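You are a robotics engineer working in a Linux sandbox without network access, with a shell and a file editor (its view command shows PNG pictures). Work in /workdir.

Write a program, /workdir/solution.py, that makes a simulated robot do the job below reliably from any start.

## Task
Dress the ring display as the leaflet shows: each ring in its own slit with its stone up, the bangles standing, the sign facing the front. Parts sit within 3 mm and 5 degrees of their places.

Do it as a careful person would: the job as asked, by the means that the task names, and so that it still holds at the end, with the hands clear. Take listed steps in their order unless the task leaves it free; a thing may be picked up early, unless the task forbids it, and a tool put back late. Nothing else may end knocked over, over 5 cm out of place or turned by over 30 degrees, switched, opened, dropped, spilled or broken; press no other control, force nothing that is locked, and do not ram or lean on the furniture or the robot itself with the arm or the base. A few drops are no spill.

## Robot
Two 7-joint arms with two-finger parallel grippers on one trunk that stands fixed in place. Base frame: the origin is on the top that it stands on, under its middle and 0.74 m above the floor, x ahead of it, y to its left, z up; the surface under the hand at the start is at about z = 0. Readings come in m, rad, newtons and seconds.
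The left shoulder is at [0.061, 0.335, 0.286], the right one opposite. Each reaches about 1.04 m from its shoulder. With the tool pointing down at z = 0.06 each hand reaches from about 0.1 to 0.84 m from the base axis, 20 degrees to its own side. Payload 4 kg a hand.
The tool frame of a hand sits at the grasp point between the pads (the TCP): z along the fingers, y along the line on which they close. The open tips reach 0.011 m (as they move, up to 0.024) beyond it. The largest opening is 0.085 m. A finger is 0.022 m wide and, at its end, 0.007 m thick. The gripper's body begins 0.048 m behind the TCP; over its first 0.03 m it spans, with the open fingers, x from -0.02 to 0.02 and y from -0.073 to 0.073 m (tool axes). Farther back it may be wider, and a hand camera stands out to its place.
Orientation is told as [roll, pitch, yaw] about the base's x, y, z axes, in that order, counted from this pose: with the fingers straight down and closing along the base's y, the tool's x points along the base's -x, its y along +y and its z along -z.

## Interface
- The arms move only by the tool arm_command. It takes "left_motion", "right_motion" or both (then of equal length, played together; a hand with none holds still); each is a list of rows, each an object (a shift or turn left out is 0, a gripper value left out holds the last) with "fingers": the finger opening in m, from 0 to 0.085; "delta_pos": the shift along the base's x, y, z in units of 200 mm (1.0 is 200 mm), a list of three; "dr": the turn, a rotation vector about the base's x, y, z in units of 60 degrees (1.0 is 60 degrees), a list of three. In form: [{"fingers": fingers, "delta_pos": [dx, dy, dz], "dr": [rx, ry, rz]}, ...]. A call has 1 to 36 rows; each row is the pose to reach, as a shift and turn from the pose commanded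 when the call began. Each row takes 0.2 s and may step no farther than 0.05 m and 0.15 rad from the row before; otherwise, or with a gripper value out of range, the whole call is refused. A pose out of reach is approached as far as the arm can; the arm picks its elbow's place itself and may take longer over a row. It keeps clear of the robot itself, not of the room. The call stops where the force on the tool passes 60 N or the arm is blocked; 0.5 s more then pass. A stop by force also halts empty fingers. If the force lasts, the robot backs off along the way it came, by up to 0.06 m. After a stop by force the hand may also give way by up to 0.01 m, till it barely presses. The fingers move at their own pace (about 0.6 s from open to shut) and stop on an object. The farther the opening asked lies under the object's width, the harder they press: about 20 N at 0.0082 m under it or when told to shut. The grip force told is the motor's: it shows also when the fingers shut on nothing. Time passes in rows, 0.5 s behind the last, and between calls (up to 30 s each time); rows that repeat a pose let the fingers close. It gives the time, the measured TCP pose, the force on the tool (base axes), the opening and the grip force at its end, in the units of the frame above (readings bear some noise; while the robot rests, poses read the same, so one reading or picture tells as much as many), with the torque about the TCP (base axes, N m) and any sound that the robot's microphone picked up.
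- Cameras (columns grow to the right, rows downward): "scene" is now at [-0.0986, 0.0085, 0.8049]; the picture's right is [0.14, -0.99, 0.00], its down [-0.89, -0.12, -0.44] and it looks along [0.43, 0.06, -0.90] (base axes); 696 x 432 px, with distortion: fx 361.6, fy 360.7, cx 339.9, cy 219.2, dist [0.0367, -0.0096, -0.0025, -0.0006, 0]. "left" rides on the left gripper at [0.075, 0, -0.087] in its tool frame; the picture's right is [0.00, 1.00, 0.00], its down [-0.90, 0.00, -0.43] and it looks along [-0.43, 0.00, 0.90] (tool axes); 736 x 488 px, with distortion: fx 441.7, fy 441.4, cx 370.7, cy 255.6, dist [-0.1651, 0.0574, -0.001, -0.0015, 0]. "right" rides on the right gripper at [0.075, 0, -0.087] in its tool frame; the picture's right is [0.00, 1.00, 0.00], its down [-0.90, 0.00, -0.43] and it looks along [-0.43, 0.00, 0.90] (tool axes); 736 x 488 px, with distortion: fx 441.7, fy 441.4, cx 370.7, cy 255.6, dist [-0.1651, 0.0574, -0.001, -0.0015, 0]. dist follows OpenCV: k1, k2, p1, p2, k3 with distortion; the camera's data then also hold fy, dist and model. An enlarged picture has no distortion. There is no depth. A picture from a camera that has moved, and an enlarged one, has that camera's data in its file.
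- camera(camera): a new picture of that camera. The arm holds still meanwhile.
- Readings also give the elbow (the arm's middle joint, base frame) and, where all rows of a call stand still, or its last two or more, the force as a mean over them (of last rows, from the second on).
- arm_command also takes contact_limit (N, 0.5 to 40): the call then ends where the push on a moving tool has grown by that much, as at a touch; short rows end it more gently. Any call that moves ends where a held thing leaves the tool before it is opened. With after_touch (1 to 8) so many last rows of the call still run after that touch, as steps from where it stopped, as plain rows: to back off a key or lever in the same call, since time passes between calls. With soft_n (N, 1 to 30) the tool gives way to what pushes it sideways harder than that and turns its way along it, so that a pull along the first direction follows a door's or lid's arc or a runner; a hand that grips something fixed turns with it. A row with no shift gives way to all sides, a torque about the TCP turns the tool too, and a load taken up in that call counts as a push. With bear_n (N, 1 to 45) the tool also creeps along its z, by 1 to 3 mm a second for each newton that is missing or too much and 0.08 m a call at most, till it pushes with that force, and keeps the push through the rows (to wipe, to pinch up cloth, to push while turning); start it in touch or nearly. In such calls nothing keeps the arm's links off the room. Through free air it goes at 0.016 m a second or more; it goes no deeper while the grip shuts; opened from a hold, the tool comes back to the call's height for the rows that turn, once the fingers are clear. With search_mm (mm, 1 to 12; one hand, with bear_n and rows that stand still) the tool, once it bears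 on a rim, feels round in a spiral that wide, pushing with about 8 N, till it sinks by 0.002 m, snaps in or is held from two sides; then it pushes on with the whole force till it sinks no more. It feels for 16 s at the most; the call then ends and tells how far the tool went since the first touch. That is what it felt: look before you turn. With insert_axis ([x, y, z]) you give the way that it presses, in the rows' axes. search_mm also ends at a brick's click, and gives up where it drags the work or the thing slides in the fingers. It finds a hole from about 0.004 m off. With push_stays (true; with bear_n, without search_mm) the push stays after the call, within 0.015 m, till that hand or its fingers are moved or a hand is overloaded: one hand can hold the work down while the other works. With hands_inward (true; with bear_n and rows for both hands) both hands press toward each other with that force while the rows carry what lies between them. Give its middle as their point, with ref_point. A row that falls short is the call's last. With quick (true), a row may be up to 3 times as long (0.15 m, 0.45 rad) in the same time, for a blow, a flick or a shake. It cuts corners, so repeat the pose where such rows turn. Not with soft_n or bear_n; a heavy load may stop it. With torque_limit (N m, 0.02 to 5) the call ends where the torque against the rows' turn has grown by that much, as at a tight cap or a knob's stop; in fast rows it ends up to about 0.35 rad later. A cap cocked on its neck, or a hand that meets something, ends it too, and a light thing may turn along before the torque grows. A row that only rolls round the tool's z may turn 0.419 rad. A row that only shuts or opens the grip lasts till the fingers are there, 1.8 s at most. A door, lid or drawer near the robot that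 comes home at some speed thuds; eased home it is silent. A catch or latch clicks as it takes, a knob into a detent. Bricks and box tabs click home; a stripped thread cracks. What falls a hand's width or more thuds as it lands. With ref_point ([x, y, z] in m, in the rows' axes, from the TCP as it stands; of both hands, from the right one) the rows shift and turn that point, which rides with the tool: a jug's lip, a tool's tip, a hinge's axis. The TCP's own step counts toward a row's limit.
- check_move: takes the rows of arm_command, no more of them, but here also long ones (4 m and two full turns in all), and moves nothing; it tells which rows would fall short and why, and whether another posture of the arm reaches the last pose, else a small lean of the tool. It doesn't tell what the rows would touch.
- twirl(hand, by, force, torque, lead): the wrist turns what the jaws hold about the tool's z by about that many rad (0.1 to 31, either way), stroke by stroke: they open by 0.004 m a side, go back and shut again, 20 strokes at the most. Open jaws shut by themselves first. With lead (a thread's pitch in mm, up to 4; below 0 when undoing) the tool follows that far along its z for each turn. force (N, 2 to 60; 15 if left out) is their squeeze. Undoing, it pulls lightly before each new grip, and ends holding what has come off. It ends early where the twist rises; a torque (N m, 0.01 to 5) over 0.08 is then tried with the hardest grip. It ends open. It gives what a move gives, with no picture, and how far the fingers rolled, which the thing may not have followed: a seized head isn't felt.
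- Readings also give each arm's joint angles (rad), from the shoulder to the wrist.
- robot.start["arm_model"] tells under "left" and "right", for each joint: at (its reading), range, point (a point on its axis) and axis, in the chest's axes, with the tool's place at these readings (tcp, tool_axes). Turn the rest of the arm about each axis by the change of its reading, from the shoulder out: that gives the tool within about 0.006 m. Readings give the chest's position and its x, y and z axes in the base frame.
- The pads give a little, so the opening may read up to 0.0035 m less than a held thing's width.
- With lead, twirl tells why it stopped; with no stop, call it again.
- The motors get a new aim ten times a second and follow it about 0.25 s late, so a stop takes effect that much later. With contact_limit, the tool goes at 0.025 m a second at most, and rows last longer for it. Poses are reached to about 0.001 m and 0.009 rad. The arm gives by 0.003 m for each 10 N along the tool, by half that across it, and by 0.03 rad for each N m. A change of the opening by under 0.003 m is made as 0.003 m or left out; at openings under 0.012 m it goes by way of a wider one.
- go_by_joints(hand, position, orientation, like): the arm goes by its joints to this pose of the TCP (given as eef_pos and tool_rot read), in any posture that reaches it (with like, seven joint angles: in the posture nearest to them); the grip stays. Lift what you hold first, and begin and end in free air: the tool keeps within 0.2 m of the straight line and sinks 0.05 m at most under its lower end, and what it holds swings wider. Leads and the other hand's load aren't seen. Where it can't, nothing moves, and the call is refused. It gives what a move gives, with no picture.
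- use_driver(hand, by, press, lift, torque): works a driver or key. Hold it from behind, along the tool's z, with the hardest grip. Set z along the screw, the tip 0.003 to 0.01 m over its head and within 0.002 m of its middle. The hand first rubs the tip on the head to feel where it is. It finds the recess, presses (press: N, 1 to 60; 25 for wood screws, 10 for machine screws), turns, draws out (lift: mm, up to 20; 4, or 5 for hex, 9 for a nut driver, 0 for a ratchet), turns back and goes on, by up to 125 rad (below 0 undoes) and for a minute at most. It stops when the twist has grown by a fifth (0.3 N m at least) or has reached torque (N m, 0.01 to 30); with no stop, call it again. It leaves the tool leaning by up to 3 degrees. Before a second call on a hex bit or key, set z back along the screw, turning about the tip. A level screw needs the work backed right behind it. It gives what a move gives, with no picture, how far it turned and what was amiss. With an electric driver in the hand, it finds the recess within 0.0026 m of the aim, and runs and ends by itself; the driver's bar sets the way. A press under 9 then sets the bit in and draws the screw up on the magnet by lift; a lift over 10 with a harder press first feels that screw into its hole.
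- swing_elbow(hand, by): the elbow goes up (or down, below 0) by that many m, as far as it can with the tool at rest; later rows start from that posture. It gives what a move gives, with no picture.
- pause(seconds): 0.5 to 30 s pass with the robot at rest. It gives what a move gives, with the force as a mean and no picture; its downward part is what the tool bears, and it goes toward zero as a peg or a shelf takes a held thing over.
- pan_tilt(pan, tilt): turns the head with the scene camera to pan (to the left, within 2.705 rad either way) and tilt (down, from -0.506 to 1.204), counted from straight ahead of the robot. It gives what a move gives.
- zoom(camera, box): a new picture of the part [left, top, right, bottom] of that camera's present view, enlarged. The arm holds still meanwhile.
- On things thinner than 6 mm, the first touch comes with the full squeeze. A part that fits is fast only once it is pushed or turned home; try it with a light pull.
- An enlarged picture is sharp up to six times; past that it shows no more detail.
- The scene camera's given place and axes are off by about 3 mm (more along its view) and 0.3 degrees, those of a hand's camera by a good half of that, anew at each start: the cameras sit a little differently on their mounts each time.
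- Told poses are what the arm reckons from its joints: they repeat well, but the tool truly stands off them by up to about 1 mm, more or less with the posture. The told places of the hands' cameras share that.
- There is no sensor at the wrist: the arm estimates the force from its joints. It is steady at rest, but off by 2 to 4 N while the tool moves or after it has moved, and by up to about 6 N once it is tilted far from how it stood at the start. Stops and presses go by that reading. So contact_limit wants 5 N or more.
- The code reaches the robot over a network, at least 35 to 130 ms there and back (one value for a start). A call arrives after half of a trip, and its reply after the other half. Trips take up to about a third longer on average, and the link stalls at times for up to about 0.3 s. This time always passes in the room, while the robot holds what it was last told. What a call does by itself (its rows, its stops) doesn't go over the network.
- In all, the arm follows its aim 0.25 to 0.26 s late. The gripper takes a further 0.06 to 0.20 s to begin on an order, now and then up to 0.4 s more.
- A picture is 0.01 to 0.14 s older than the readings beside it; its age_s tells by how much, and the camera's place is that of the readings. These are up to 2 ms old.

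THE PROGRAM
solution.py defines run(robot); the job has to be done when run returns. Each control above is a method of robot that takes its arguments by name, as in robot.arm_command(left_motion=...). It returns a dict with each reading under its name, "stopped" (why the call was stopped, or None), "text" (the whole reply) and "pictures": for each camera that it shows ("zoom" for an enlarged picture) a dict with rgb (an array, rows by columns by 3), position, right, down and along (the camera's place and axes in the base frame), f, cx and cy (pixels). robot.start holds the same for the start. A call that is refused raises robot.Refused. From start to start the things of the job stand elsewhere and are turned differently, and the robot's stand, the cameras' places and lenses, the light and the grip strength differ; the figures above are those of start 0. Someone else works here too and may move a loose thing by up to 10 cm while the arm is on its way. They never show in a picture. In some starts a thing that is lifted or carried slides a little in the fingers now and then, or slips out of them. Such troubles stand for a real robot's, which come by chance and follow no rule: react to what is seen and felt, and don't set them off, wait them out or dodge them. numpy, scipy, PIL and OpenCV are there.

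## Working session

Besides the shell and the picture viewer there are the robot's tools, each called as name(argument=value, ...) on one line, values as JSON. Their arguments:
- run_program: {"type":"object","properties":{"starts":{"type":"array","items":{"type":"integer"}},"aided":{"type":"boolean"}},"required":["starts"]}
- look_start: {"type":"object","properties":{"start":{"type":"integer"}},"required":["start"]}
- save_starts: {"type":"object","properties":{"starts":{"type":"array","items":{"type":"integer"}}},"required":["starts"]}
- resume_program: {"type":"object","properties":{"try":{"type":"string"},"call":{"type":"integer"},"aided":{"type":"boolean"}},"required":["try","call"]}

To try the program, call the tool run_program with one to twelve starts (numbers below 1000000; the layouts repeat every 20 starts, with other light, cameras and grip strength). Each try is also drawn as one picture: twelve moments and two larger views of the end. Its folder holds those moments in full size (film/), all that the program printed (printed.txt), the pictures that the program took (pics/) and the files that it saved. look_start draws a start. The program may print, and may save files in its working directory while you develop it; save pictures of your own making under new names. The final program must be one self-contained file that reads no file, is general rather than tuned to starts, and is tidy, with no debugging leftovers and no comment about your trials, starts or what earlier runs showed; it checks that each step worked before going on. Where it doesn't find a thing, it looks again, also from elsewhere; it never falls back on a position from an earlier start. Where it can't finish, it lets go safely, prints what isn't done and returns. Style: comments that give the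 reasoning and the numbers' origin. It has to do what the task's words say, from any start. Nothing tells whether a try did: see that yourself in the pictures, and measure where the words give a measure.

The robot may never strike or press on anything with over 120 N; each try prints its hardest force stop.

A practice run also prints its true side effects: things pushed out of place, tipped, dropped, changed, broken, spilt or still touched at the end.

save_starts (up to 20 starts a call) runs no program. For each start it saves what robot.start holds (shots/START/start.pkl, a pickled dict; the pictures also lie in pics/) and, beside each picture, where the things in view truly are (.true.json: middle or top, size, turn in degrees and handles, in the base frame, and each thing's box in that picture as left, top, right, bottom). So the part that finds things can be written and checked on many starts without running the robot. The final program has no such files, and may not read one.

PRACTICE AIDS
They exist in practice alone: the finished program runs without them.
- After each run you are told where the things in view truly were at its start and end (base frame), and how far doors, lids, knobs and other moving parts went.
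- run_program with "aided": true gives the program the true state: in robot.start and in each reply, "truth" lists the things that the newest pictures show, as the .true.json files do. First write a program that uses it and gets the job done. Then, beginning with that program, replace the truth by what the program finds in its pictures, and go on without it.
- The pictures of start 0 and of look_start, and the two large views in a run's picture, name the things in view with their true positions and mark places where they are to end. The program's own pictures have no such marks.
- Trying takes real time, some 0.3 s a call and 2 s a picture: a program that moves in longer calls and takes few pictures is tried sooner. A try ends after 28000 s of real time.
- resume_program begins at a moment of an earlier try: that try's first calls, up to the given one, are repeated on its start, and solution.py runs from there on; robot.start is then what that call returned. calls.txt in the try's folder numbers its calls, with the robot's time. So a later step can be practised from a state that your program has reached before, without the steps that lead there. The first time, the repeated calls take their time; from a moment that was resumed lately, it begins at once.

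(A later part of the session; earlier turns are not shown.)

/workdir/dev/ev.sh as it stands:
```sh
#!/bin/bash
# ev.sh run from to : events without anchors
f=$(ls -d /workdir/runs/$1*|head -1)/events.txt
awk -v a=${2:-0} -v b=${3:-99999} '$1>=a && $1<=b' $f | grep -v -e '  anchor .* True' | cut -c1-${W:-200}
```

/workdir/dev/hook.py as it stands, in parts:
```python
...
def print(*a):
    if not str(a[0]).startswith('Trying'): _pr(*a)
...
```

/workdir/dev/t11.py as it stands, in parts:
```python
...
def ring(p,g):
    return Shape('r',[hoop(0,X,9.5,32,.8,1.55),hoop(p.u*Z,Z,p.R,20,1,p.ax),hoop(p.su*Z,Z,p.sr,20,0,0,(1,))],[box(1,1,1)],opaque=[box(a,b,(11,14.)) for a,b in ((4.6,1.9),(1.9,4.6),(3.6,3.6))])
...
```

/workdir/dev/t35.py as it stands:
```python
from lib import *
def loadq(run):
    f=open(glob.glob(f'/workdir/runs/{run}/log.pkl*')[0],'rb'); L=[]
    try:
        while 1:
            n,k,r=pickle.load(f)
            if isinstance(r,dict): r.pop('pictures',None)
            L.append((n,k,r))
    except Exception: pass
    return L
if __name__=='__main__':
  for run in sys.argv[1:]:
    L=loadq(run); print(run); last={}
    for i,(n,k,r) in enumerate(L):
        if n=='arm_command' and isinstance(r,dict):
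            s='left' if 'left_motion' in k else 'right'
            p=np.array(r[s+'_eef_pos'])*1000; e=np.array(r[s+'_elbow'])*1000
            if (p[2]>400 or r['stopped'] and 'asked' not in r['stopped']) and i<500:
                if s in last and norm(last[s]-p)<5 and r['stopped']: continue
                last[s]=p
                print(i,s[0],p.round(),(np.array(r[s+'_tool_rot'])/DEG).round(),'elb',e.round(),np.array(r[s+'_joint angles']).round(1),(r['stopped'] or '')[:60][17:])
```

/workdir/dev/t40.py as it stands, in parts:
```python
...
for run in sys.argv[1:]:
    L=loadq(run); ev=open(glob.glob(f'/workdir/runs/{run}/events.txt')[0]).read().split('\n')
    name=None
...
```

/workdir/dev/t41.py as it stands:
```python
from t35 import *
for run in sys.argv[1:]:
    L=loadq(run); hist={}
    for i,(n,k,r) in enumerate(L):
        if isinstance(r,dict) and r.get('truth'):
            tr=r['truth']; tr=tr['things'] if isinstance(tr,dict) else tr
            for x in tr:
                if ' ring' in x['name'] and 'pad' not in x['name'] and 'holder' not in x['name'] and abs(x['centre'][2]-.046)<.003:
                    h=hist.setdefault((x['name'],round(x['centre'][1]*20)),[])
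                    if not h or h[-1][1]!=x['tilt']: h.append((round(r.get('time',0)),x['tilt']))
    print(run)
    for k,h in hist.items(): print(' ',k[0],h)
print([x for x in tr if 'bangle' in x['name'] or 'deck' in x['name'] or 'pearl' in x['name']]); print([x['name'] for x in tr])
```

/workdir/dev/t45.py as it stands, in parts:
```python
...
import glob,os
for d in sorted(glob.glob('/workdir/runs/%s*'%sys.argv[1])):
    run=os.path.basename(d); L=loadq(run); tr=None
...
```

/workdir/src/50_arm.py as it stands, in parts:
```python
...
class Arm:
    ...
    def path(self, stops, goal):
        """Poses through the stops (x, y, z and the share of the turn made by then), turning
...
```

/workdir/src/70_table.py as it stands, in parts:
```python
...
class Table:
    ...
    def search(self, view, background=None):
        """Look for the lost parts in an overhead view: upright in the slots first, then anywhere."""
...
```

```bash
cd /workdir; for s in 51 52 59 58; do echo == $s; W=190 dev/ev.sh 026_start$s | grep -n -A14 'TAKE sign' | cut -d- -f2- | head -42; done
```

```text
== 51
0.1 90.0) -> (319.9 -16.7 106.4|0.0 0.0 90.0) 
 471  644.7   see sign (385.8 91.4 46.5|0.0 4.8 0.1) q0.63 c0.54 s0.18 / *q0.59 c0.55 s0.16 m0.90  T [386  90  47] tilt 5
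 475  647.8   see sign (385.7 91.3 46.7|-0.1 4.9 0.1) q0.65 c0.97 s0.34 / *q0.65 c0.96 s0.33 m0.88  T [386  90  47] tilt 5
 477  652.9   grasp gap 2.8 err (0.3 -0.3 0.1|-0.2 -0.4 0.2)
 479  655.3 PUT sign (385.8 91.1 81.4|-0.3 4.9 0.0) left w3 c0.0 C0 tool (389.6 91.0 124.9|4.9 -0.1 90.0) -> (319.9 -17.0 106.4|0.0 -0.4 90.0) 
 486  660.6   load d (0.1 0.2 -0.2|0.1 -0.1 0.0) *q0.70 c0.34 s0.13 / q0.70 c0.34 s0.13 off (-0.4 -0.2 22.1|-0.2 -0.1 0.2)T [320 -18  86] tilt 0
 488  664.6   touch F [ 2.  -2.6 -0.2] off (0.3 -0.3 9.1|-0.2 0.1 0.2)
 489  665.8 TROUBLE the sign did not go in
 489  665.8 PUT sign (320.0 -16.6 85.4|0.2 -0.1 -0.3) left w3 c0.0 C0 tool (319.9 -17.2 129.3|0.0 -0.5 89.7) -> (319.8 -17.2 106.5|0.1 -0.3 90.0) 
 496  670.5   load d (0.2 0.0 -0.1|-0.1 -0.1 -0.3) *q0.67 c0.34 s0.12 / q0.67 c0.33 s0.12 off (0.1 -0.3 21.7|-0.4 -0.2 -0.1)T [320 -18  85] tilt 0
 498  675.8   touch F [ 0.3 -0.6 -1. ] off (0.2 -0.5 0.0|-0.2 -0.2 -0.1)
 498  675.8   release off (0.2 -0.5 0.0|-0.2 -0.2 -0.1) F [ 0.3 -0.6 -1. ]
 502  680.3   see sign (320.1 -17.0 62.6|-0.0 0.1 0.2) q0.74 c0.42 s0.18 / *q0.77 c0.40 s0.19 m0.62 DONE off (0.2 -0.3 -0.0|-0.0 0.1 0.2) T [320 -18  64] tilt 0
 515  689.3 SURVEY (267.8 51.3 24.1|0.0 0.0 0.0) 
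 515  689.3 END real 1053 cpu 78
== 52
12.0 46.2|-0.0 3.0 0.1) right w3 c0.0 C1 tool (392.7 -11.9 90.0|-3.0 -0.0 -89.9) -> (325.1 -119.9 106.4|0.0 0.0 -90.0) 
 506  664.4   see sign (391.1 -12.1 46.5|0.0 4.7 -0.2) q0.63 c0.55 s0.18 / *q0.60 c0.57 s0.17 m0.62  T [386 -10  47] tilt 5
 510  667.2   see sign (391.0 -12.0 46.5|0.1 5.0 0.0) q0.67 c0.97 s0.36 / *q0.66 c0.98 s0.35 m0.59  T [386 -10  47] tilt 5
 512  672.1   grasp gap 2.8 err (-0.2 0.2 0.1|-0.3 0.0 0.1)
 514  674.5 PUT sign (391.1 -12.4 82.1|0.1 4.7 -0.1) right w3 c0.0 C0 tool (394.7 -12.7 125.8|-4.7 0.2 -90.1) -> (325.1 -120.1 106.4|0.0 0.0 -90.0) 
 521  679.5   load d (0.2 0.0 0.4|0.0 0.0 0.4) *q0.61 c0.35 s0.11 / q0.62 c0.35 s0.11 off (-0.5 0.3 21.7|0.0 0.2 0.4)T [ 319 -117   85] tilt 0
 523  683.2   touch F [-0.5 -0.8  0.8] off (0.4 0.3 9.4|0.0 0.1 -0.1)
 524  684.4 TROUBLE the sign did not go in
 524  684.4 PUT sign (325.2 -119.7 84.7|0.0 0.1 -0.1) right w3 c0.0 C0 tool (325.1 -119.8 128.0|-0.1 -0.0 -90.5) -> (324.9 -120.1 106.0|0.0 -0.0 -90.4) 
 531  688.8   load d (0.3 0.1 0.1|0.0 -0.4 -0.1) *q0.62 c0.35 s0.11 / q0.62 c0.35 s0.11 off (0.5 0.2 21.7|0.0 -0.2 -0.2)T [ 320 -117   85] tilt 0
 533  693.8   touch F [ 0.8 -0.3  1.7] off (0.8 0.2 0.1|0.0 -0.2 -0.2)
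 533  693.8   release off (0.8 0.2 0.1|0.0 -0.2 -0.2) F [ 0.8 -0.3  1.7]
 537  698.1   see sign (325.8 -119.8 62.6|0.0 1.6 -0.4) q0.64 c0.41 s0.14 / *q0.66 c0.40 s0.14 m0.72 DONE off (0.7 0.2 0.0|0.0 1.6 -0.4) T [ 321 -118   64] tilt 1
 550  706.7 SURVEY (273.1 -51.9 24.1|0.0 0.0 0.0) 
 550  706.7 END real 999 cpu 86
== 59
0.1 2.9 0.1) left w3 c0.0 C0 tool (389.3 46.2 89.9|2.9 0.1 90.1) -> (322.2 -62.1 106.4|0.0 0.0 90.2) 
 482  592.8   see sign (387.6 46.2 46.5|0.0 4.4 0.3) q0.60 c0.54 s0.16 / *q0.56 c0.57 s0.15 m0.84  T [386  40  47] tilt 4
 486  595.6   see sign (387.6 46.0 46.5|0.1 4.5 0.1) q0.64 c0.98 s0.33 / *q0.64 c0.98 s0.33 m0.82  T [386  40  47] tilt 4
 488  600.5   grasp gap 2.7 err (0.5 -0.1 0.0|0.1 0.1 -0.1)
 490  602.8 PUT sign (387.7 46.5 81.6|0.1 4.5 0.2) left w3 c0.0 C0 tool (391.1 46.0 125.3|4.5 -0.0 90.2) -> (322.2 -62.6 106.4|-0.0 0.1 90.2) 
 497  607.8   load d (-0.2 -0.2 0.4|-0.1 -0.1 0.3) *q0.76 c0.34 s0.14 / q0.73 c0.33 s0.14 off (-0.3 -0.4 21.7|-0.2 -0.1 0.5)T [320 -69  85] tilt 0
 499  611.6   touch F [ 0.  -0.4  0.4] off (0.2 -0.2 9.4|0.1 0.0 -0.0)
 500  612.9 TROUBLE the sign did not go in
 500  612.9 PUT sign (322.4 -62.0 85.1|0.1 -0.1 0.2) left w3 c0.0 C0 tool (322.6 -62.4 128.5|-0.0 -0.1 89.9) -> (322.4 -62.4 106.0|0.1 -0.1 89.9) 
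 507  617.1   load d (-0.0 -0.0 -0.0|-0.0 -0.1 0.2) *q0.79 c0.34 s0.17 / q0.78 c0.35 s0.17 off (0.2 -0.2 22.7|0.1 -0.2 0.1)T [321 -68  86] tilt 0
 509  621.9   touch F [0.5 0.8 1.3] off (-0.3 -0.1 0.2|0.1 0.3 0.1)
 509  621.9   release off (-0.3 -0.1 0.2|0.1 0.3 0.1) F [0.5 0.8 1.3]
 513  626.3   see sign (323.1 -62.2 62.6|-0.0 1.3 -0.1) q0.72 c0.41 s0.17 / *q0.75 c0.40 s0.17 m0.86 DONE off (0.9 -0.2 0.0|-0.0 1.3 -0.3) T [321 -68  64] tilt 1
 526  635.9 SURVEY (270.0 5.8 24.1|0.0 0.0 0.2) 
 526  635.9 END real 1027 cpu 77
== 58
0.2) right w3 c0.0 C1 tool (385.9 36.7 90.1|-2.9 0.0 -90.2) -> (318.1 -70.8 106.4|0.0 0.0 -90.2) 
 561  692.3   see sign (384.7 36.9 46.5|0.0 5.2 -0.4) q0.57 c0.54 s0.14 / *q0.54 c0.55 s0.13 m0.72  T [386  40  47] tilt 5
 565  695.1   see sign (384.7 37.0 46.4|0.0 5.4 -0.2) q0.63 c0.96 s0.31 / *q0.61 c0.98 s0.30 m0.70  T [386  40  47] tilt 5
 567  699.9   grasp gap 2.8 err (-0.0 0.1 -0.2|-0.2 0.1 -0.1)
 569  702.2 PUT sign (385.5 37.2 82.0|0.2 5.2 -0.1) right w3 c0.0 C0 tool (389.5 37.0 125.9|-5.2 0.3 -90.1) -> (318.1 -70.9 106.6|0.0 0.1 -90.2) 
 576  707.0   load d (0.2 1.8 -0.1|1.5 0.3 0.5) *q0.50 c0.36 s0.06 / q0.58 c0.36 s0.09 off (-0.2 1.6 21.6|1.2 0.3 0.6)T [320 -67  76] tilt 0
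 578  710.6   touch F [-2.5  2.1  3.1] off (0.3 0.9 10.2|0.4 0.3 0.1)
 579  711.8 TROUBLE the sign did not go in
 579  711.8 PUT sign (317.8 -71.4 84.2|-0.1 0.2 -0.1) right w3 c0.0 C0 tool (317.6 -72.0 128.4|0.1 -1.5 -90.6) -> (317.8 -71.6 106.7|0.3 -1.3 -90.7) 
 586  716.0   load d (0.2 0.3 -0.3|0.2 -0.4 -0.1) *q0.51 c0.35 s0.07 / q0.50 c0.34 s0.06 off (0.6 0.4 21.2|0.1 -0.2 0.1)T [320 -69  76] tilt 2
 587  717.8 TROUBLE the right arm stopped short: out of reach
 587  717.8 PUT sign (319.3 -69.7 80.1|-0.3 -0.4 -0.1) right w3 c0.0 C5 tool (318.7 -70.4 124.5|0.3 -1.8 -90.6) -> (317.8 -71.7 107.0|-0.1 -1.6 -90.6) 
 589  718.6 TROUBLE the right arm stopped short: out of reach
 589  718.6 PUT sign (323.0 -70.8 90.6|0.4 0.1 -0.1) right w3 c0.0 C8 tool (322.8 -72.0 135.0|-0.2 -1.2 -90.6) -> (317.8 -71.7 107.0|-0.1 -1.6 -90.6) 
 596  722.8   load d (-0.0 -0.4 -0.5|-0.3 0.0 0.1) *q0.49 c0.35 s0.07 / q0.55 c0.35 s0.09 off (-0.9 -0.6 21.5|-0.5 0.2 0.2)T [319 -70  77] tilt 2
-
49.9 52.5 155.0) right w70 c0.0 C18 tool (356.2 253.6 41.7|-0.0 -0.0 -155.1) -> (360.0 -78.0 93.7|4.2 -33.2 82.4) HANDOVER (360.0 -45.8 126.6|29.6 16
 632  766.3   lose sign q0.64 c0.12 v1.00 / q0.18 c0.58 v0.38
 632  766.3 TROUBLE the sign is not where it was
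 645  774.4 SURVEY (266.3 -2.7 24.1|0.0 0.0 -0.2) sign (352.8 251.7 33.4|-50.2 52.3 155.0)
50.2 52.3 155.0) right w70 c0.0 C18 tool (356.8 254.1 40.8|-0.0 -0.0 -154.8) -> (360.0 -78.0 93.7|4.2 -33.2 82.3) HANDOVER (360.0 -45.8 126.6|29.6 16
 651  791.0   lose sign q0.62 c0.12 v1.00 / q0.04 c0.55 v0.00
 651  791.0 TROUBLE the sign is not where it was
 664  799.1 SURVEY (266.3 -2.7 24.1|0.0 0.0 -0.2) sign (353.5 251.8 32.3|-49.7 52.7 155.2)
49.7 52.7 155.2) right w70 c0.0 C18 tool (357.5 254.2 39.8|-0.0 -0.0 -155.1) -> (360.0 -78.0 93.7|4.2 -33.2 82.5) HANDOVER (360.0 -45.8 126.6|29.7 16
 670  815.5   lose sign q0.65 c0.12 v1.00 / q0.02 c0.53 v0.00
 670  815.5 TROUBLE the sign is not where it was
 683  823.5 SURVEY (266.3 -2.7 24.1|0.0 0.0 -0.2) sign None
 689  838.4 SEARCHED 354 252 lost ['sign']
 694  846.7 SEARCHED 400 270 lost ['sign']
 703  866.0 SEARCHED 220 270 lost ['sign']
 708  876.3 SEARCHED 400 90 lost ['sign']
 717  894.8   anchor left False q0.60 c0.04 s0.02 bias [-0.8 -2.7 -0.3]
 717  894.8 SEARCHED 400 450 lost []
82.5 126.6) left w70 c0.0 C18 tool (378.3 308.1 25.5|-0.0 0.0 91.8) -> (361.0 14.3 96.2|13.0 -47.1 -107.5) HANDOVER (352.2 -33.4 120.1|-48.4 -2
 722  905.5   anchor left False q0.37 c0.02 s0.01 bias [-0.8 -2.7 -0.3]
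 722  905.5   lose sign q0.39 c0.24 v0.05 / q0.39 c0.40 v1.00
 722  905.5 TROUBLE the sign is not where it was
 735  913.5 SURVEY (266.3 -2.7 24.1|0.0 0.0 -0.2) sign None
 741  928.6 SEARCHED 378 313 lost ['sign']
 746  936.8 SEARCHED 400 270 lost ['sign']
 751  945.8   anchor left False q0.57 c0.04 s0.02 bias [-0.4 -2.8 -0.4]
```

```bash
cd /workdir/dev; python t41.py 026_start50 026_start55 026_start56 026_start65 2>&1 | grep -v '^\[' | cut -c1-250; for s in 50:black 55:red 56:orange 65:green; do W=220 ./ev.sh 026_start${s%:*} | grep -E "see ${s#*:} ring.*DONE"; done
```

```text
026_start50
  empty ring frame [(99, 0)]
  empty ring frame [(140, 2)]
  orange cocktail ring [(257, 1), (259, 2)]
  red cocktail ring [(275, 3)]
  red cocktail ring [(292, 1), (294, 0), (331, 2)]
  pink cocktail ring [(331, 1), (333, 4)]
  white pearl cocktail ring [(364, 1)]
  white pearl cocktail ring [(380, 1), (382, 0)]
  black cocktail ring [(413, 2), (415, 4), (532, 5)]
  purple cocktail ring [(447, 0), (449, 3)]
  green cocktail ring [(485, 3), (487, 4)]
  blue cocktail ring [(509, 3)]
  blue cocktail ring [(532, 1), (534, 2)]
026_start55
  empty ring frame [(86, 0)]
  empty ring frame [(129, 1)]
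  orange cocktail ring [(233, 2)]
  orange cocktail ring [(243, 1), (246, 3), (317, 4)]
  red cocktail ring [(277, 2), (280, 4), (678, 5)]
  pink cocktail ring [(301, 3)]
  pink cocktail ring [(317, 1), (342, 2)]
  white pearl cocktail ring [(375, 0), (377, 3)]
  black cocktail ring [(408, 1), (429, 3)]
  purple cocktail ring [(441, 1), (443, 2)]
  green cocktail ring [(470, 1), (473, 3)]
  blue cocktail ring [(489, 1)]
  blue cocktail ring [(500, 1), (502, 5), (516, 4), (527, 2)]
026_start56
  empty ring frame [(86, 0)]
  empty ring frame [(125, 0)]
  orange cocktail ring [(232, 3)]
  orange cocktail ring [(242, 1), (244, 4), (662, 5)]
  red cocktail ring [(276, 3)]
  red cocktail ring [(292, 1), (294, 0), (333, 2), (413, 3)]
  pink cocktail ring [(331, 2), (333, 4)]
  white pearl cocktail ring [(354, 3)]
  white pearl cocktail ring [(375, 1)]
  black cocktail ring [(411, 2)]
  purple cocktail ring [(444, 1), (446, 2)]
  green cocktail ring [(468, 1)]
  green cocktail ring [(486, 0), (488, 4)]
  blue cocktail ring [(512, 3)]
  blue cocktail ring [(530, 0), (532, 1)]
026_start65
  empty ring frame [(93, 1)]
  empty ring frame [(133, 1)]
  orange cocktail ring [(247, 1)]
  red cocktail ring [(295, 3), (339, 4)]
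  pink cocktail ring [(336, 4), (339, 2)]
  white pearl cocktail ring [(363, 1)]
  white pearl cocktail ring [(380, 1), (383, 2)]
  black cocktail ring [(408, 3)]
  black cocktail ring [(418, 2), (421, 4)]
  purple cocktail ring [(454, 4), (456, 6), (482, 1), (484, 2)]
  green cocktail ring [(506, 3)]
  green cocktail ring [(524, 2), (526, 4), (753, 5)]
  blue cocktail ring [(615, 1), (617, 4)]
 314  417.5   see black ring (222.7 9.8 42.2|3.8 -1.4 0.3) q0.32 c0.72 s0.01 / *q0.33 c0.68 s0.01 m0.81 DONE off (-0.3 -0.0 0.1|3.8 -1.4 0.6) T [222  15  46] tilt 4
 208  281.8   see red ring (244.6 83.9 42.2|3.7 -0.8 -179.0) q0.55 c0.67 s0.16 / *q0.54 c0.67 s0.16 m0.71 DONE off (-0.1 -0.1 0.1|3.7 -0.8 0.5) T [244  84  46] tilt 4
 194  257.4   see orange ring (222.8 77.9 42.1|-4.1 -0.8 -0.2) q0.49 c0.72 s0.13 / *q0.49 c0.68 s0.13 m0.43 DONE off (-0.1 0.2 -0.0|-4.1 -0.8 0.1) T [222  82  46] tilt 4
 399  537.8   see green ring (272.4 15.0 42.4|3.8 -0.3 -179.4) q0.49 c1.36 s0.25 / *q0.48 c1.36 s0.24 m0.72 DONE off (-0.1 -0.1 0.3|3.8 -0.3 0.2) T [266  16  46] tilt 4
```

```bash
cd /workdir/dev; cat > t46.py <<'E'
# each ring's last measured attitude against its last true tilt
from t35 import *
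import glob,os,re
rows=[]
for pre in sys.argv[1:]:
  for d in sorted(glob.glob('/workdir/runs/%s*'%pre)):
    run=os.path.basename(d); L=loadq(run); last={}
    for n,k,r in L:
        if isinstance(r,dict) and r.get('truth'):
            tr=r['truth']; tr=tr['things'] if isinstance(tr,dict) else tr
            for x in tr:
                if 'cocktail' in x['name']: last[x['name'].replace('white ','').split()[0]]=(x['tilt'],r.get('time'))
    est={}
    for l in open(d+'/events.txt'):
        m=re.search(r'^ *\d+ +([\d.]+) +see (\w+) ring.*DONE off \(.*\|(\S+) (\S+) (\S+)\) T',l)
        if m: est[m[2]]=[float(m[i]) for i in (1,3,4,5)]
    for k,e in est.items():
        if k in last: rows.append((last[k][0],abs(e[1]),abs(e[2]),abs(e[3]),last[k][1]-e[0],k=='pearl'))
R=np.array(rows)
for t in range(8):
    s=R[R[:,0]==t]
    if len(s): print(t,len(s),' '.join('%.1f/%.1f%s'%(a[1],a[2],'p'*int(a[5])) for a in s[np.argsort(s[:,1])]))
print('pitch',np.percentile(R[:,2],[50,90,100]),'yaw',np.percentile(R[:,3],[50,90,100]))
E
python t46.py 025 026
```

```text
Traceback (most recent call last):
  File "/workdir/dev/t46.py", line 18, in <module>
    if k in last: rows.append((last[k][0],abs(e[1]),abs(e[2]),abs(e[3]),last[k][1]-e[0],k=='pearl'))
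                                                                        ~~~~~~~~~~^~~~~
TypeError: unsupported operand type(s) for -: 'NoneType' and 'float'
```

```bash
cd /workdir/dev; sed -i "s/r.get('time'))/r.get('time',0))/" t46.py; python t46.py 025 026
```

```text
0 5 0.3/2.1p 0.3/0.5 0.4/1.3 0.4/0.4p 1.7/0.6
1 24 0.4/1.0p 0.4/0.8p 0.5/0.6p 0.5/1.4 0.7/0.7 0.8/1.2 0.8/0.9 0.8/1.6 0.8/0.9p 0.8/0.8 0.9/1.0 0.9/0.2 0.9/1.5 1.0/1.1 1.0/0.7 1.0/0.9p 1.0/0.3 1.0/0.7p 1.2/1.2 1.3/0.8 1.6/1.7 1.7/1.7 1.8/0.1 2.4/0.0
2 40 0.1/0.3 0.2/0.6 0.2/0.8 0.3/0.6 0.5/0.1 0.5/0.1 0.6/1.4 0.8/0.5 0.9/0.8 1.0/1.0 1.1/0.9 1.2/1.4 1.4/0.1 1.5/1.0p 1.6/1.3 1.7/0.2 1.7/1.5 1.7/0.4 1.7/1.1 1.8/1.0 1.8/0.8 1.9/1.2 1.9/0.5 1.9/1.1 1.9/0.6 2.0/0.6 2.2/0.7p 2.2/2.0 2.2/0.6 2.3/1.6p 2.3/0.6 2.3/0.3 2.3/0.6 2.4/2.0 2.5/0.3 2.5/0.8 2.6/1.9 2.7/0.5 2.7/1.3 3.2/1.0p
3 49 0.1/1.1 0.3/1.0 0.5/1.1 0.7/1.4 1.4/0.4 1.9/1.8p 2.2/0.2 2.3/0.9 2.3/1.1 2.4/0.1 2.5/0.2 2.5/1.0 2.7/0.6 2.8/0.7 2.8/0.7 2.8/0.4 2.8/1.1 2.8/0.9p 2.9/0.4 2.9/0.2 2.9/1.6 3.0/0.7 3.0/0.3 3.0/1.5 3.0/1.0 3.0/1.2 3.1/0.6p 3.1/1.2 3.1/1.2 3.1/0.9 3.2/0.2 3.2/1.2 3.2/2.1 3.3/1.7 3.3/1.4 3.3/0.3 3.3/0.8 3.3/0.5p 3.3/0.7 3.4/0.4p 3.5/0.3 3.5/0.7 3.6/0.3 3.6/1.0 3.6/0.9 3.7/1.1 3.8/0.6 4.0/1.1 4.0/1.4
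4 32 1.4/1.7p 1.4/1.4 2.3/0.8 2.4/2.4 3.0/1.0 3.2/0.3 3.2/0.5 3.2/0.5p 3.3/0.1 3.3/0.6 3.4/1.2 3.5/0.9 3.5/1.0 3.5/0.7 3.6/0.4 3.6/0.7 3.6/0.7 3.7/1.2 3.7/1.3 3.7/0.7 3.8/1.0 3.9/0.2 3.9/1.0 3.9/0.2 3.9/0.9 3.9/0.9 4.0/0.8 4.0/1.4 4.1/0.5 4.1/0.7 4.1/0.8 4.2/0.5
5 8 2.6/1.3 3.0/2.3 3.7/0.8 3.8/1.4 3.8/0.3 4.0/0.4p 4.1/0.8 4.4/0.3
6 1 3.6/0.4
pitch [0.8 1.5 2.4] yaw [0.3 0.8 1.2]
```

```bash
cd /workdir/dev; python t41.py $(cd ../runs; ls -d 025*) 2>&1 | grep -v '^\[' | grep -E '^0|, [56]\)\]' | cut -c1-250
```

```text
025_start43
025_start44
  green cocktail ring [(562, 5)]
025_start45
025_start46
  red cocktail ring [(416, 3), (418, 5)]
025_start47
025_start48
025_start49
  black cocktail ring [(434, 3), (436, 4), (468, 5)]
  green cocktail ring [(513, 4), (515, 6)]
025_start54
  white pearl cocktail ring [(374, 2), (376, 5), (396, 7), (407, 1), (409, 4), (438, 5)]
  green cocktail ring [(521, 5), (524, 24), (555, 0), (557, 4), (700, 5)]
```

```bash
cd /workdir/dev; W=230 ./ev.sh 025_start49 | grep -E -A12 'TAKE green' | head -40; W=230 ./ev.sh 025_start49 | tail -3;  W=230 ./ev.sh 025_start54 | grep -E 'pearl|green' | grep -E 'see' | cut -c1-230
```

```text
 383  473.1 TAKE green ring (229.5 -278.9 25.7|1.1 -3.3 6.6) left w12 c0.0 C2 tool (222.6 -280.4 59.9|-1.1 3.3 -173.4) -> (223.8 -76.5 76.8|-1.6 0.8 -0.2) 
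 385  476.1   swing  [0.165, 0.145, 0.6491]
 390  485.1   see green ring (228.6 -279.7 25.6|-1.2 -0.3 -0.9) q0.36 c0.66 s0.03 / *q0.35 c0.67 s0.03 m0.35  T [ 225 -285   29] tilt 1
 392  487.8   swing  [0.1019, 0.01, 0.5549]
 395  489.9   see green ring (228.7 -279.6 25.7|-1.3 -0.6 -0.2) q0.37 c1.34 s0.09 / *q0.36 c1.36 s0.08 m0.42  T [ 225 -285   29] tilt 1
 397  493.4   grasp gap 12.5 err (-0.0 -0.1 -0.0|-0.1 0.0 -0.0)
 399  495.6 PUT green ring (228.6 -278.8 54.1|-1.3 -0.6 -0.2) left w12 c0.0 C1 tool (223.3 -278.0 88.6|1.3 0.6 179.8) -> (223.8 -76.5 76.9|-1.6 0.9 -0.2) 
 403  502.4   swing  [0.184, 0.1151, 0.6259]
 409  508.5   load d (0.1 -0.2 0.8|-2.3 0.2 0.3) *q0.31 c0.78 s-0.00 / q0.32 c0.77 s0.01 off (-0.5 0.7 22.7|-2.4 0.2 0.3)T [216 -83  67] tilt 1
 409  508.5   host d (-0.5 -0.0 -0.0|-0.0 -0.0 0.4) q0.56 c0.62 s0.16
 411  512.9   release off (-0.7 0.9 2.1|0.1 0.4 -0.2) F [ 1.1 -1.   2.6]
 415  517.3   host d (0.4 -0.4 -0.0|0.0 0.0 -0.4) q0.46 c0.72 s0.11
 415  517.3   see green ring (218.7 -77.9 41.8|-5.2 1.2 -0.1) q0.54 c0.71 s0.16 / *q0.52 c0.67 s0.13 m0.49 DONE off (0.5 -0.0 0.3|-3.6 0.4 0.2) T [214 -83  46] tilt 6
 553  689.1   see sign (272.2 -163.1 62.9|-0.4 -2.7 0.1) *q0.55 c0.42 s0.09 / q0.53 c0.41 s0.06 m0.89 DONE off (-1.7 -0.3 0.3|-0.4 -2.7 0.2) T [ 268 -168   64] tilt 3
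 567  699.5 SURVEY (222.1 -94.7 24.1|0.0 0.0 -0.1) 
 567  699.5 END real 914 cpu 81
 271  348.2   see pearl ring (221.3 -251.4 25.6|-1.9 -0.1 0.0) q0.45 c0.61 s0.09 / *q0.45 c0.61 s0.09 m0.76  T [ 219 -250   30] tilt 1
 276  353.0   see pearl ring (221.3 -251.5 25.5|-1.5 -0.2 -0.2) q0.49 c1.24 s0.24 / *q0.48 c1.28 s0.24 m0.77  T [ 219 -250   30] tilt 1
 295  378.8   see pearl ring (286.9 82.0 43.0|4.5 -1.5 -179.5) q0.65 c0.62 s0.21 / *q0.65 c0.62 s0.21 m0.47 off (-0.2 -0.2 0.1|4.3 -1.0 0.4) T [286  84  47] tilt 5
 302  389.8   see pearl ring (286.9 81.5 42.9|6.5 -2.0 179.3) q0.44 c0.62 s0.09 / *q0.42 c0.61 s0.06 m0.93 off (-0.2 0.3 -0.0|6.3 -1.5 -0.9) T [286  84  47] tilt 5
 306  392.6   see pearl ring (287.2 81.7 43.0|5.3 -0.1 179.7) q0.37 c1.31 s0.09 / *q0.36 c1.27 s0.07 m0.94 off (-0.5 0.0 0.0|5.1 0.4 -0.5) T [286  84  47] tilt 5
 323  411.1   see pearl ring (287.4 81.9 42.9|-4.2 0.1 1.1) q0.56 c0.62 s0.15 / *q0.54 c0.62 s0.14 m0.33 DONE off (0.3 0.1 -0.1|-4.0 -0.4 1.1) T [285  84  47] tilt 4
 383  478.7   see green ring (300.1 -200.7 22.1|19.3 33.8 28.9) *q0.42 c0.97 s0.11 m0.74  T [ 301 -199   21] tilt 32
 387  481.2   see green ring (300.2 -200.2 21.1|18.0 34.2 26.9) *q0.40 c1.92 s0.20 m0.79  T [ 301 -199   21] tilt 32
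 427  526.1   see green ring (265.3 15.1 42.4|-25.2 0.5 179.7) q0.14 c0.72 s-0.13 / *q0.25 c0.71 s-0.04 m0.76 off (0.1 -0.1 0.1|-25.2 0.7 -0.2) T [264  15  46] tilt 24
 433  535.6   see green ring (265.3 15.0 42.2|-24.8 -0.8 -179.1) q0.44 c0.62 s0.08 / *q0.39 c0.68 s0.06 m0.88 off (0.0 0.0 -0.0|-24.8 -0.6 1.0) T [264  15  46] tilt 24
 438  539.6   see green ring (265.4 15.0 42.3|-24.3 -1.7 -179.6) q0.39 c1.35 s0.11 / *q0.37 c1.36 s0.10 m0.90 off (-0.0 0.0 0.0|-24.3 -1.5 0.5) T [264  15  46] tilt 24
 455  559.2   see green ring (265.6 15.1 42.4|-4.4 0.5 0.2) q0.49 c0.68 s0.12 / *q0.48 c0.69 s0.12 m0.59 DONE off (0.0 0.1 0.1|-4.4 0.3 0.2) T [264  17  46] tilt 4
```

```bash
cd /workdir; for s in 53 56 66 67; do echo == $s; W=200 dev/ev.sh 026_start$s | grep -B4 -A4 -m1 'frame is not' ; done
```

```text
== 53
  78  113.6 PUT frame (174.8 176.2 54.0|0.3 0.5 176.1) right w45 c0.0 C0 tool (175.4 176.3 75.4|0.3 0.7 176.1) -> (251.8 17.6 50.0|0.0 0.2 179.9) 
  85  119.4   load d (-0.1 0.0 0.1|0.1 -0.2 -0.0) *q0.43 c0.69 s0.09 / q0.44 c0.69 s0.09 off (-0.4 -0.1 17.9|-0.0 -0.3 -0.2)T [255  16  47] tilt 1
  87  123.6   touch F [-1.7 -1.7  0.3] off (-0.3 -0.4 0.9|-0.0 -0.1 -0.2)
  87  123.6   release off (-0.3 -0.4 0.9|-0.0 -0.1 -0.2) F [-1.7 -1.7  0.3]
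  91  128.0 TROUBLE the frame is not where it was
  91  128.0 TAKE frame (251.3 18.0 29.5|-0.0 -0.1 179.7) right w45 c0.0 C1 tool (251.4 18.0 50.7|-0.0 -0.1 179.7) -> (251.1 17.6 49.7|0.0 -0.0 179.9) 
  96  131.7   see frame (251.3 17.7 28.6|0.0 0.0 -0.5) q0.51 c0.67 s0.14 / q0.47 c0.69 s0.11 m0.88 DONE off (0.2 0.1 0.0|0.0 0.0 -0.4) T [254  16  30] tilt 0
  96  131.7 TAKE pad (254.6 349.1 17.8|0.4 0.8 156.2) right w39 c0.0 C9 tool (254.3 349.4 42.7|-0.4 -0.8 -23.8) -> (250.8 84.5 61.4|0.0 0.0 179.8) 
 102  140.2   anchor right False q0.55 c0.05 s0.01 bias [-2.9  1.4  0.4]
== 56
  82  119.5 PUT frame (394.5 336.8 53.8|-0.4 -0.0 3.2) left w45 c0.0 C0 tool (394.4 337.0 75.4|0.4 -0.0 -176.8) -> (254.3 11.4 50.2|0.0 -0.0 179.8) 
  89  126.1   load d (-0.4 -0.1 0.4|-0.3 0.3 -0.2) *q0.45 c0.69 s0.10 / q0.45 c0.69 s0.10 off (-0.0 0.4 17.6|-0.2 0.3 -0.1)T [254  16  47] tilt 0
  91  130.3   touch F [-0.2  0.9  1.1] off (0.3 -0.2 0.5|-0.1 -0.1 -0.2)
  91  130.3   release off (0.3 -0.2 0.5|-0.1 -0.1 -0.2) F [-0.2  0.9  1.1]
  95  134.6 TROUBLE the frame is not where it was
  95  134.6 TAKE frame (254.7 11.2 29.1|-0.1 -0.1 -0.3) left w45 c0.0 C1 tool (254.7 11.3 50.2|0.1 0.1 179.7) -> (254.4 11.4 49.7|0.0 -0.0 179.8) 
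 100  138.2   see frame (254.7 11.2 28.6|0.0 0.0 -0.3) q0.56 c0.64 s0.16 / q0.53 c0.66 s0.15 m0.95 DONE off (0.2 -0.2 0.0|0.0 0.0 -0.2) T [254  16  30] tilt 0
 100  138.2 TAKE pad (349.4 174.1 17.6|0.9 -0.4 5.3) left w39 c0.0 C3 tool (349.3 173.6 42.5|-0.9 0.4 -174.7) -> (254.5 77.9 61.4|0.0 -0.0 179.8) 
 105  142.6   see pad (349.8 174.0 17.6|-1.5 0.5 5.3) *q0.72 c0.90 s0.37 / q0.72 c0.82 s0.34 m0.93  T [349 179  18] tilt 0
== 66
  82  127.1 PUT frame (428.7 308.7 59.7|1.8 -6.9 173.0) left w45 c0.0 C0 tool (431.9 309.0 81.1|1.8 -6.8 173.0) -> (248.8 14.7 50.2|0.0 0.1 179.9) 
  89  134.1   load d (-0.1 0.0 0.4|-0.5 0.2 0.1) *q0.44 c0.69 s0.09 / q0.43 c0.70 s0.09 off (-1.2 -0.2 17.2|-0.4 0.2 -0.0)T [255  16  46] tilt 1
  91  138.7   touch F [-1.9 -0.4 -0.5] off (-0.5 0.2 0.5|0.0 0.1 -0.0)
  91  138.7   release off (-0.5 0.2 0.5|0.0 0.1 -0.0) F [-1.9 -0.4 -0.5]
  95  143.6 TROUBLE the frame is not where it was
  95  143.6 TAKE frame (248.8 14.5 29.1|0.0 0.1 179.9) left w45 c0.0 C1 tool (248.7 14.5 50.3|0.0 0.1 179.9) -> (248.3 14.7 49.7|0.0 -0.0 179.9) 
 100  147.5   see frame (248.7 14.5 28.6|0.0 0.0 -0.3) q0.52 c0.66 s0.15 / q0.51 c0.68 s0.14 m0.98 DONE off (0.4 -0.2 0.0|0.0 0.0 -0.2) T [255  16  30] tilt 0
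 100  147.5 TAKE pad (284.1 365.1 14.0|10.1 3.9 161.3) left w39 c0.0 C5 tool (287.4 368.9 40.4|10.1 -7.9 159.2) -> (252.3 81.6 63.2|0.0 -12.0 179.6) 
 105  153.1   anchor left False q0.37 c0.03 s0.01 bias [-5.4 -1.1 -0. ]
== 67
  39   70.6   calibrate right q0.82 c1.00 s0.51 [ 76.8   1.7 -89.5]
  39   70.6 TAKE frame (234.1 189.4 17.6|-0.5 -0.1 -0.3) right w45 c0.0 C1 tool (234.1 189.6 38.8|0.5 0.1 179.7) -> (257.9 82.6 49.7|0.0 -0.0 179.8) 
  44   77.1   see frame (234.3 189.5 18.2|-0.4 -0.1 -0.3) q0.67 c0.70 s0.26 / *q0.67 c0.70 s0.26 m0.97  T [230 190  19] tilt 0
  48   79.9   lose frame q0.32 c1.51 v1.00 / q0.32 c1.48 v1.00
  48   79.9 TROUBLE the frame is not where it was
  61   87.9 SURVEY (271.6 -0.4 24.1|0.0 0.0 -0.2) frame (230.4 159.8 17.4|-0.7 0.0 0.6)
  61   87.9 TAKE frame (230.4 159.8 17.4|-0.7 0.0 0.6) right w45 c0.0 C8 tool (230.4 160.0 38.5|0.7 -0.0 -179.4) -> (257.9 82.6 49.7|0.0 -0.0 179.8) 
  67  104.2   see frame (230.5 159.8 18.3|-0.5 -0.1 0.6) q0.69 c0.70 s0.27 / *q0.69 c0.69 s0.26 m0.91  T [226 160  19] tilt 0
  71  106.9   see frame (230.2 159.8 18.4|-0.5 -0.3 0.7) q0.60 c1.50 s0.46 / *q0.61 c1.48 s0.45 m0.90  T [226 160  19] tilt 0
```

```bash
cd /workdir; for s in 56 58 67; do echo == $s; W=170 dev/ev.sh 026_start$s | grep -B4 -A5 -E 'TROUBLE the pearl' | head -32; done; echo == 55;  W=170 dev/ev.sh 026_start55 240 275
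```

```text
== 56
 265  352.7   grasp gap 10.1 err (0.1 -0.2 0.7|0.1 0.2 -0.0)
 267  354.8 PUT pearl ring (218.3 -253.7 55.2|-1.3 0.4 -0.2) left w10 c0.0 C1 tool (213.7 -252.9 89.6|1.3 -0.2 179.8) -> (291.7 77.4 77.3|0.0 0.2 -0.2) 
 276  366.0   load d (-0.0 -2.1 0.0|-8.2 0.8 -0.7) *q0.40 c0.70 s0.05 / q0.40 c0.72 s0.06 off (-0.5 -2.2 21.8|-8.1 1.1 -0.7)T [287  83  68] tilt 7
 276  366.0   host d (0.1 0.1 0.0|0.0 -0.0 -0.0) q0.53 c0.74 s0.17
 276  366.0 TROUBLE the pearl ring has slid in the fingers
 276  366.0 PUT pearl ring (287.3 79.6 63.9|-8.1 1.1 179.1) left w10 c0.0 C7 tool (292.0 77.6 98.3|-0.1 -0.0 -0.2) -> (292.3 80.4 77.1|-8.2 1.2 0.3) 
 283  371.2   load d (0.4 0.2 0.4|1.3 -0.5 0.9) *q0.45 c0.74 s0.11 / q0.49 c0.61 s0.11 off (0.3 0.3 21.3|1.4 -0.4 0.6)T [286  82  68] tilt 2
 283  371.2   host d (0.4 -0.0 0.0|-0.0 -0.0 -0.0) q0.51 c0.73 s0.15
 285  375.4   release off (-0.3 -0.1 0.3|-0.2 0.0 0.1) F [-1.2 -0.8  0.7]
 289  380.1   host d (0.0 -0.1 0.0|0.0 -0.0 0.1) q0.49 c0.73 s0.14
== 58
 290  392.4 TROUBLE the left arm stopped short: out of reach
 290  392.4 TAKE pearl ring (216.8 -252.3 25.4|-1.3 -0.4 0.3) left w10 c0.0 C2 tool (221.6 -251.5 60.5|-1.3 -0.4 0.3) -> (288.7 81.4 78.0|-0.0 -0.0 -0.1) 
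 293  397.4   swing  [0.1851, 0.0271, 0.549]
 297  402.4   see pearl ring (216.5 -252.3 25.6|-31.1 -0.1 -1.2) q0.62 c0.60 s0.17 / *q0.62 c0.57 s0.18 m0.96  T [ 219 -248   29] tilt 30
 297  402.4 TROUBLE the pearl ring lies otherwise than it seemed to
 297  402.4 TAKE pearl ring (216.5 -252.3 25.6|-31.1 -0.1 -1.2) left w10 c0.0 C7 tool (211.8 -234.1 55.7|31.1 0.1 178.8) -> (288.7 81.4 78.0|-0.0 -0.0 -0.1) 
 299  404.7   swing  [0.189, 0.0229, 0.5429]
 305  414.4   see pearl ring (216.6 -252.6 25.6|-30.4 0.4 0.3) q0.50 c0.64 s0.13 / *q0.51 c0.64 s0.13 m0.93  T [ 219 -248   29] tilt 30
 309  417.2   see pearl ring (216.7 -252.7 25.4|-31.2 0.4 0.9) q0.50 c1.29 s0.26 / *q0.51 c1.27 s0.25 m0.90  T [ 219 -248   29] tilt 30
 311  421.0   grasp gap 10.0 err (0.4 0.4 -0.4|-0.0 -0.1 -0.1)
 313  423.3 PUT pearl ring (216.2 -252.7 57.8|-31.3 0.5 1.0) left w9 c0.0 C1 tool (211.6 -234.4 88.1|31.3 -0.5 -179.0) -> (288.3 81.4 78.4|-0.0 -0.1 -0.1) 
 322  435.4   load d (1.2 4.0 -0.3|18.4 -0.7 -2.0) *q0.54 c0.76 s0.10 / q0.55 c0.76 s0.11 off (0.7 5.1 21.4|18.6 -0.8 -2.0)T [285  80  67] tilt 19
 322  435.4   host d (0.1 -0.0 0.0|-0.0 -0.0 0.0) q0.61 c0.71 s0.22
 322  435.4 TROUBLE the pearl ring has slid in the fingers
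 322  435.4 PUT pearl ring (283.0 76.4 63.6|18.6 -0.8 177.9) left w9 c0.0 C2 tool (288.8 80.5 99.3|-0.1 -0.0 -0.1) -> (289.0 74.1 78.3|18.4 -1.4 1.6) 
 329  440.9   load d (0.2 0.2 0.2|0.4 0.3 -0.7) *q0.57 c0.76 s0.20 / q0.57 c0.76 s0.20 off (0.1 0.2 21.5|0.4 0.3 -0.8)T [286  84  67] tilt 1
 329  440.9   host d (-0.0 0.1 0.0|0.0 -0.0 -0.0) q0.55 c0.81 s0.20
 332  446.6 TROUBLE the pearl ring did not go in
 332  446.6 PUT pearl ring (283.4 82.0 63.7|0.1 0.0 180.0) left w9 c0.0 C2 tool (289.0 74.7 98.8|18.7 -1.1 2.3) -> (289.5 74.2 78.0|18.8 -1.1 2.3) 
 339  450.8   load d (0.1 0.6 0.1|0.9 0.2 -0.5) *q0.59 c0.75 s0.22 / q0.60 c0.74 s0.22 off (-0.2 0.5 22.0|0.9 0.2 -0.5)T [286  84  67] tilt 2
 339  450.8   host d (-0.0 -0.1 0.0|0.0 -0.0 0.1) q0.55 c0.75 s0.19
 341  455.0   release off (-0.6 0.5 1.5|0.1 -0.3 -0.1) F [-0.9  0.8  2.2]
 345  459.3   host d (0.5 0.1 0.0|0.0 -0.0 0.1) q0.53 c0.73 s0.17
== 67
 275  354.6   grasp gap 9.9 err (-0.1 0.7 -0.4|-0.0 0.1 0.1)
 277  356.9 PUT pearl ring (222.0 -250.8 54.6|-1.6 0.7 -0.7) left w10 c0.0 C1 tool (217.4 -249.8 90.1|1.6 -0.5 179.3) -> (295.0 83.1 78.4|0.0 0.1 -0.4) 
 286  368.2   load d (1.0 3.9 0.1|15.8 1.3 -0.8) *q0.58 c0.73 s0.15 / q0.59 c0.71 s0.16 off (0.6 3.9 21.3|15.9 1.2 -0.6)T [287  81  66] tilt 18
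 286  368.2   host d (0.1 0.1 0.0|-0.0 -0.0 0.0) q0.62 c0.74 s0.24
 286  368.2 TROUBLE the pearl ring has slid in the fingers
 286  368.2 PUT pearl ring (289.3 79.2 63.4|15.9 1.2 179.0) left w9 c0.0 C2 tool (295.5 83.1 98.8|-0.1 0.3 -0.2) -> (296.8 77.4 77.9|15.8 1.2 0.8) 
 293  373.6   load d (0.1 0.0 0.2|0.3 0.1 -0.1) *q0.56 c0.72 s0.19 / q0.54 c0.75 s0.18 off (-0.1 0.5 21.1|0.3 0.2 -0.2)T [288  84  66] tilt 3
 293  373.6   host d (0.1 -0.1 0.0|-0.0 -0.0 0.1) q0.57 c0.74 s0.20
 296  379.2 TROUBLE the pearl ring did not go in
 296  379.2 PUT pearl ring (290.2 82.7 63.0|0.1 0.0 179.7) left w9 c0.0 C2 tool (297.1 76.8 97.8|16.0 1.2 1.0) -> (297.1 77.3 77.7|16.0 1.2 1.0) 
 303  383.4 TROUBLE the pearl ring is not to be seen between the fingers
 303  383.4 PUT pearl ring (291.3 83.0 63.0|0.1 0.0 179.7) left w0 c0.0 C2 tool (298.2 77.1 97.8|16.0 1.2 1.0) -> (297.1 77.3 77.7|16.0 1.2 1.0) 
 305  384.8   lose pearl ring q0.02 c0.21 v0.02 / q0.00 c0.00 v0.00
 305  384.8 TROUBLE the pearl ring slipped out of the fingers
 319  396.4 SURVEY (271.6 -0.4 24.1|0.0 0.0 -0.2) pearl ring (336.4 92.5 29.2|-150.4 83.9 91.2)
 319  396.4 TAKE pearl ring (336.4 92.5 29.2|-150.4 83.9 91.2) left w21 c0.0 C21 tool (338.8 96.7 48.9|0.0 -0.0 61.4) -> (360.0 -52.2 209.7|-0.1 47.6 89.9) HANDOVER (360.
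 326  414.2   see pearl ring (338.1 93.4 27.1|0.6 82.7 -123.0) q0.47 c0.98 s0.16 / *q0.47 c0.98 s0.17 m0.51  T [332  90  29] tilt 82
 326  414.2 TROUBLE no room or no reach for the hand at the pearl ring
 326  414.2 TAKE pearl ring (338.1 93.4 27.1|0.6 82.7 -123.0) left w21 c3.0 C25 tool (339.1 94.9 50.1|0.0 15.0 -123.6) -> (360.0 88.6 133.8|-0.0 -33.9 -90.0) HANDOVER (36
== 55
 240  324.2   swing  [0.184, 0.2549, 0.681]
 245  333.1   see pearl ring (221.1 -249.7 25.5|-1.3 -0.2 0.6) q0.55 c0.61 s0.15 / *q0.56 c0.61 s0.16 m0.87  T [ 219 -250   30] tilt 1
 247  335.5   swing  [0.1239, 0.049, 0.592]
 250  337.5   see pearl ring (221.0 -249.7 25.9|-1.5 0.1 -0.3) q0.53 c1.32 s0.29 / *q0.52 c1.28 s0.28 m0.88  T [ 219 -250   30] tilt 1
 255  344.5 TROUBLE the fingers did not shut on the pearl ring as they should
 255  344.5 TAKE pearl ring (221.0 -249.7 25.9|-1.5 0.1 -0.3) left w10 c0.0 C2 tool (226.0 -248.8 61.0|-1.5 0.1 -0.3) -> (291.5 83.8 78.0|-0.0 -0.0 0.5) 
 261  353.1   see pearl ring (220.7 -249.8 25.5|16.5 -0.6 0.5) q0.56 c0.64 s0.16 / *q0.53 c0.62 s0.14 m0.98  T [ 219 -251   30] tilt 16
 263  355.3   swing  [0.1871, 0.0221, 0.5431]
 266  357.5   see pearl ring (220.6 -249.5 25.5|17.6 -0.3 0.4) q0.56 c1.23 s0.32 / *q0.55 c1.25 s0.30 m0.98  T [ 219 -251   30] tilt 16
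 268  361.3   grasp gap 9.9 err (0.2 0.4 -0.6|0.1 0.3 0.0)
 270  363.7 PUT pearl ring (221.0 -249.4 56.8|17.5 -0.3 0.3) left w10 c0.0 C1 tool (225.7 -260.2 90.9|17.5 -0.0 0.4) -> (291.3 83.8 78.7|-0.0 0.3 0.5) 
```

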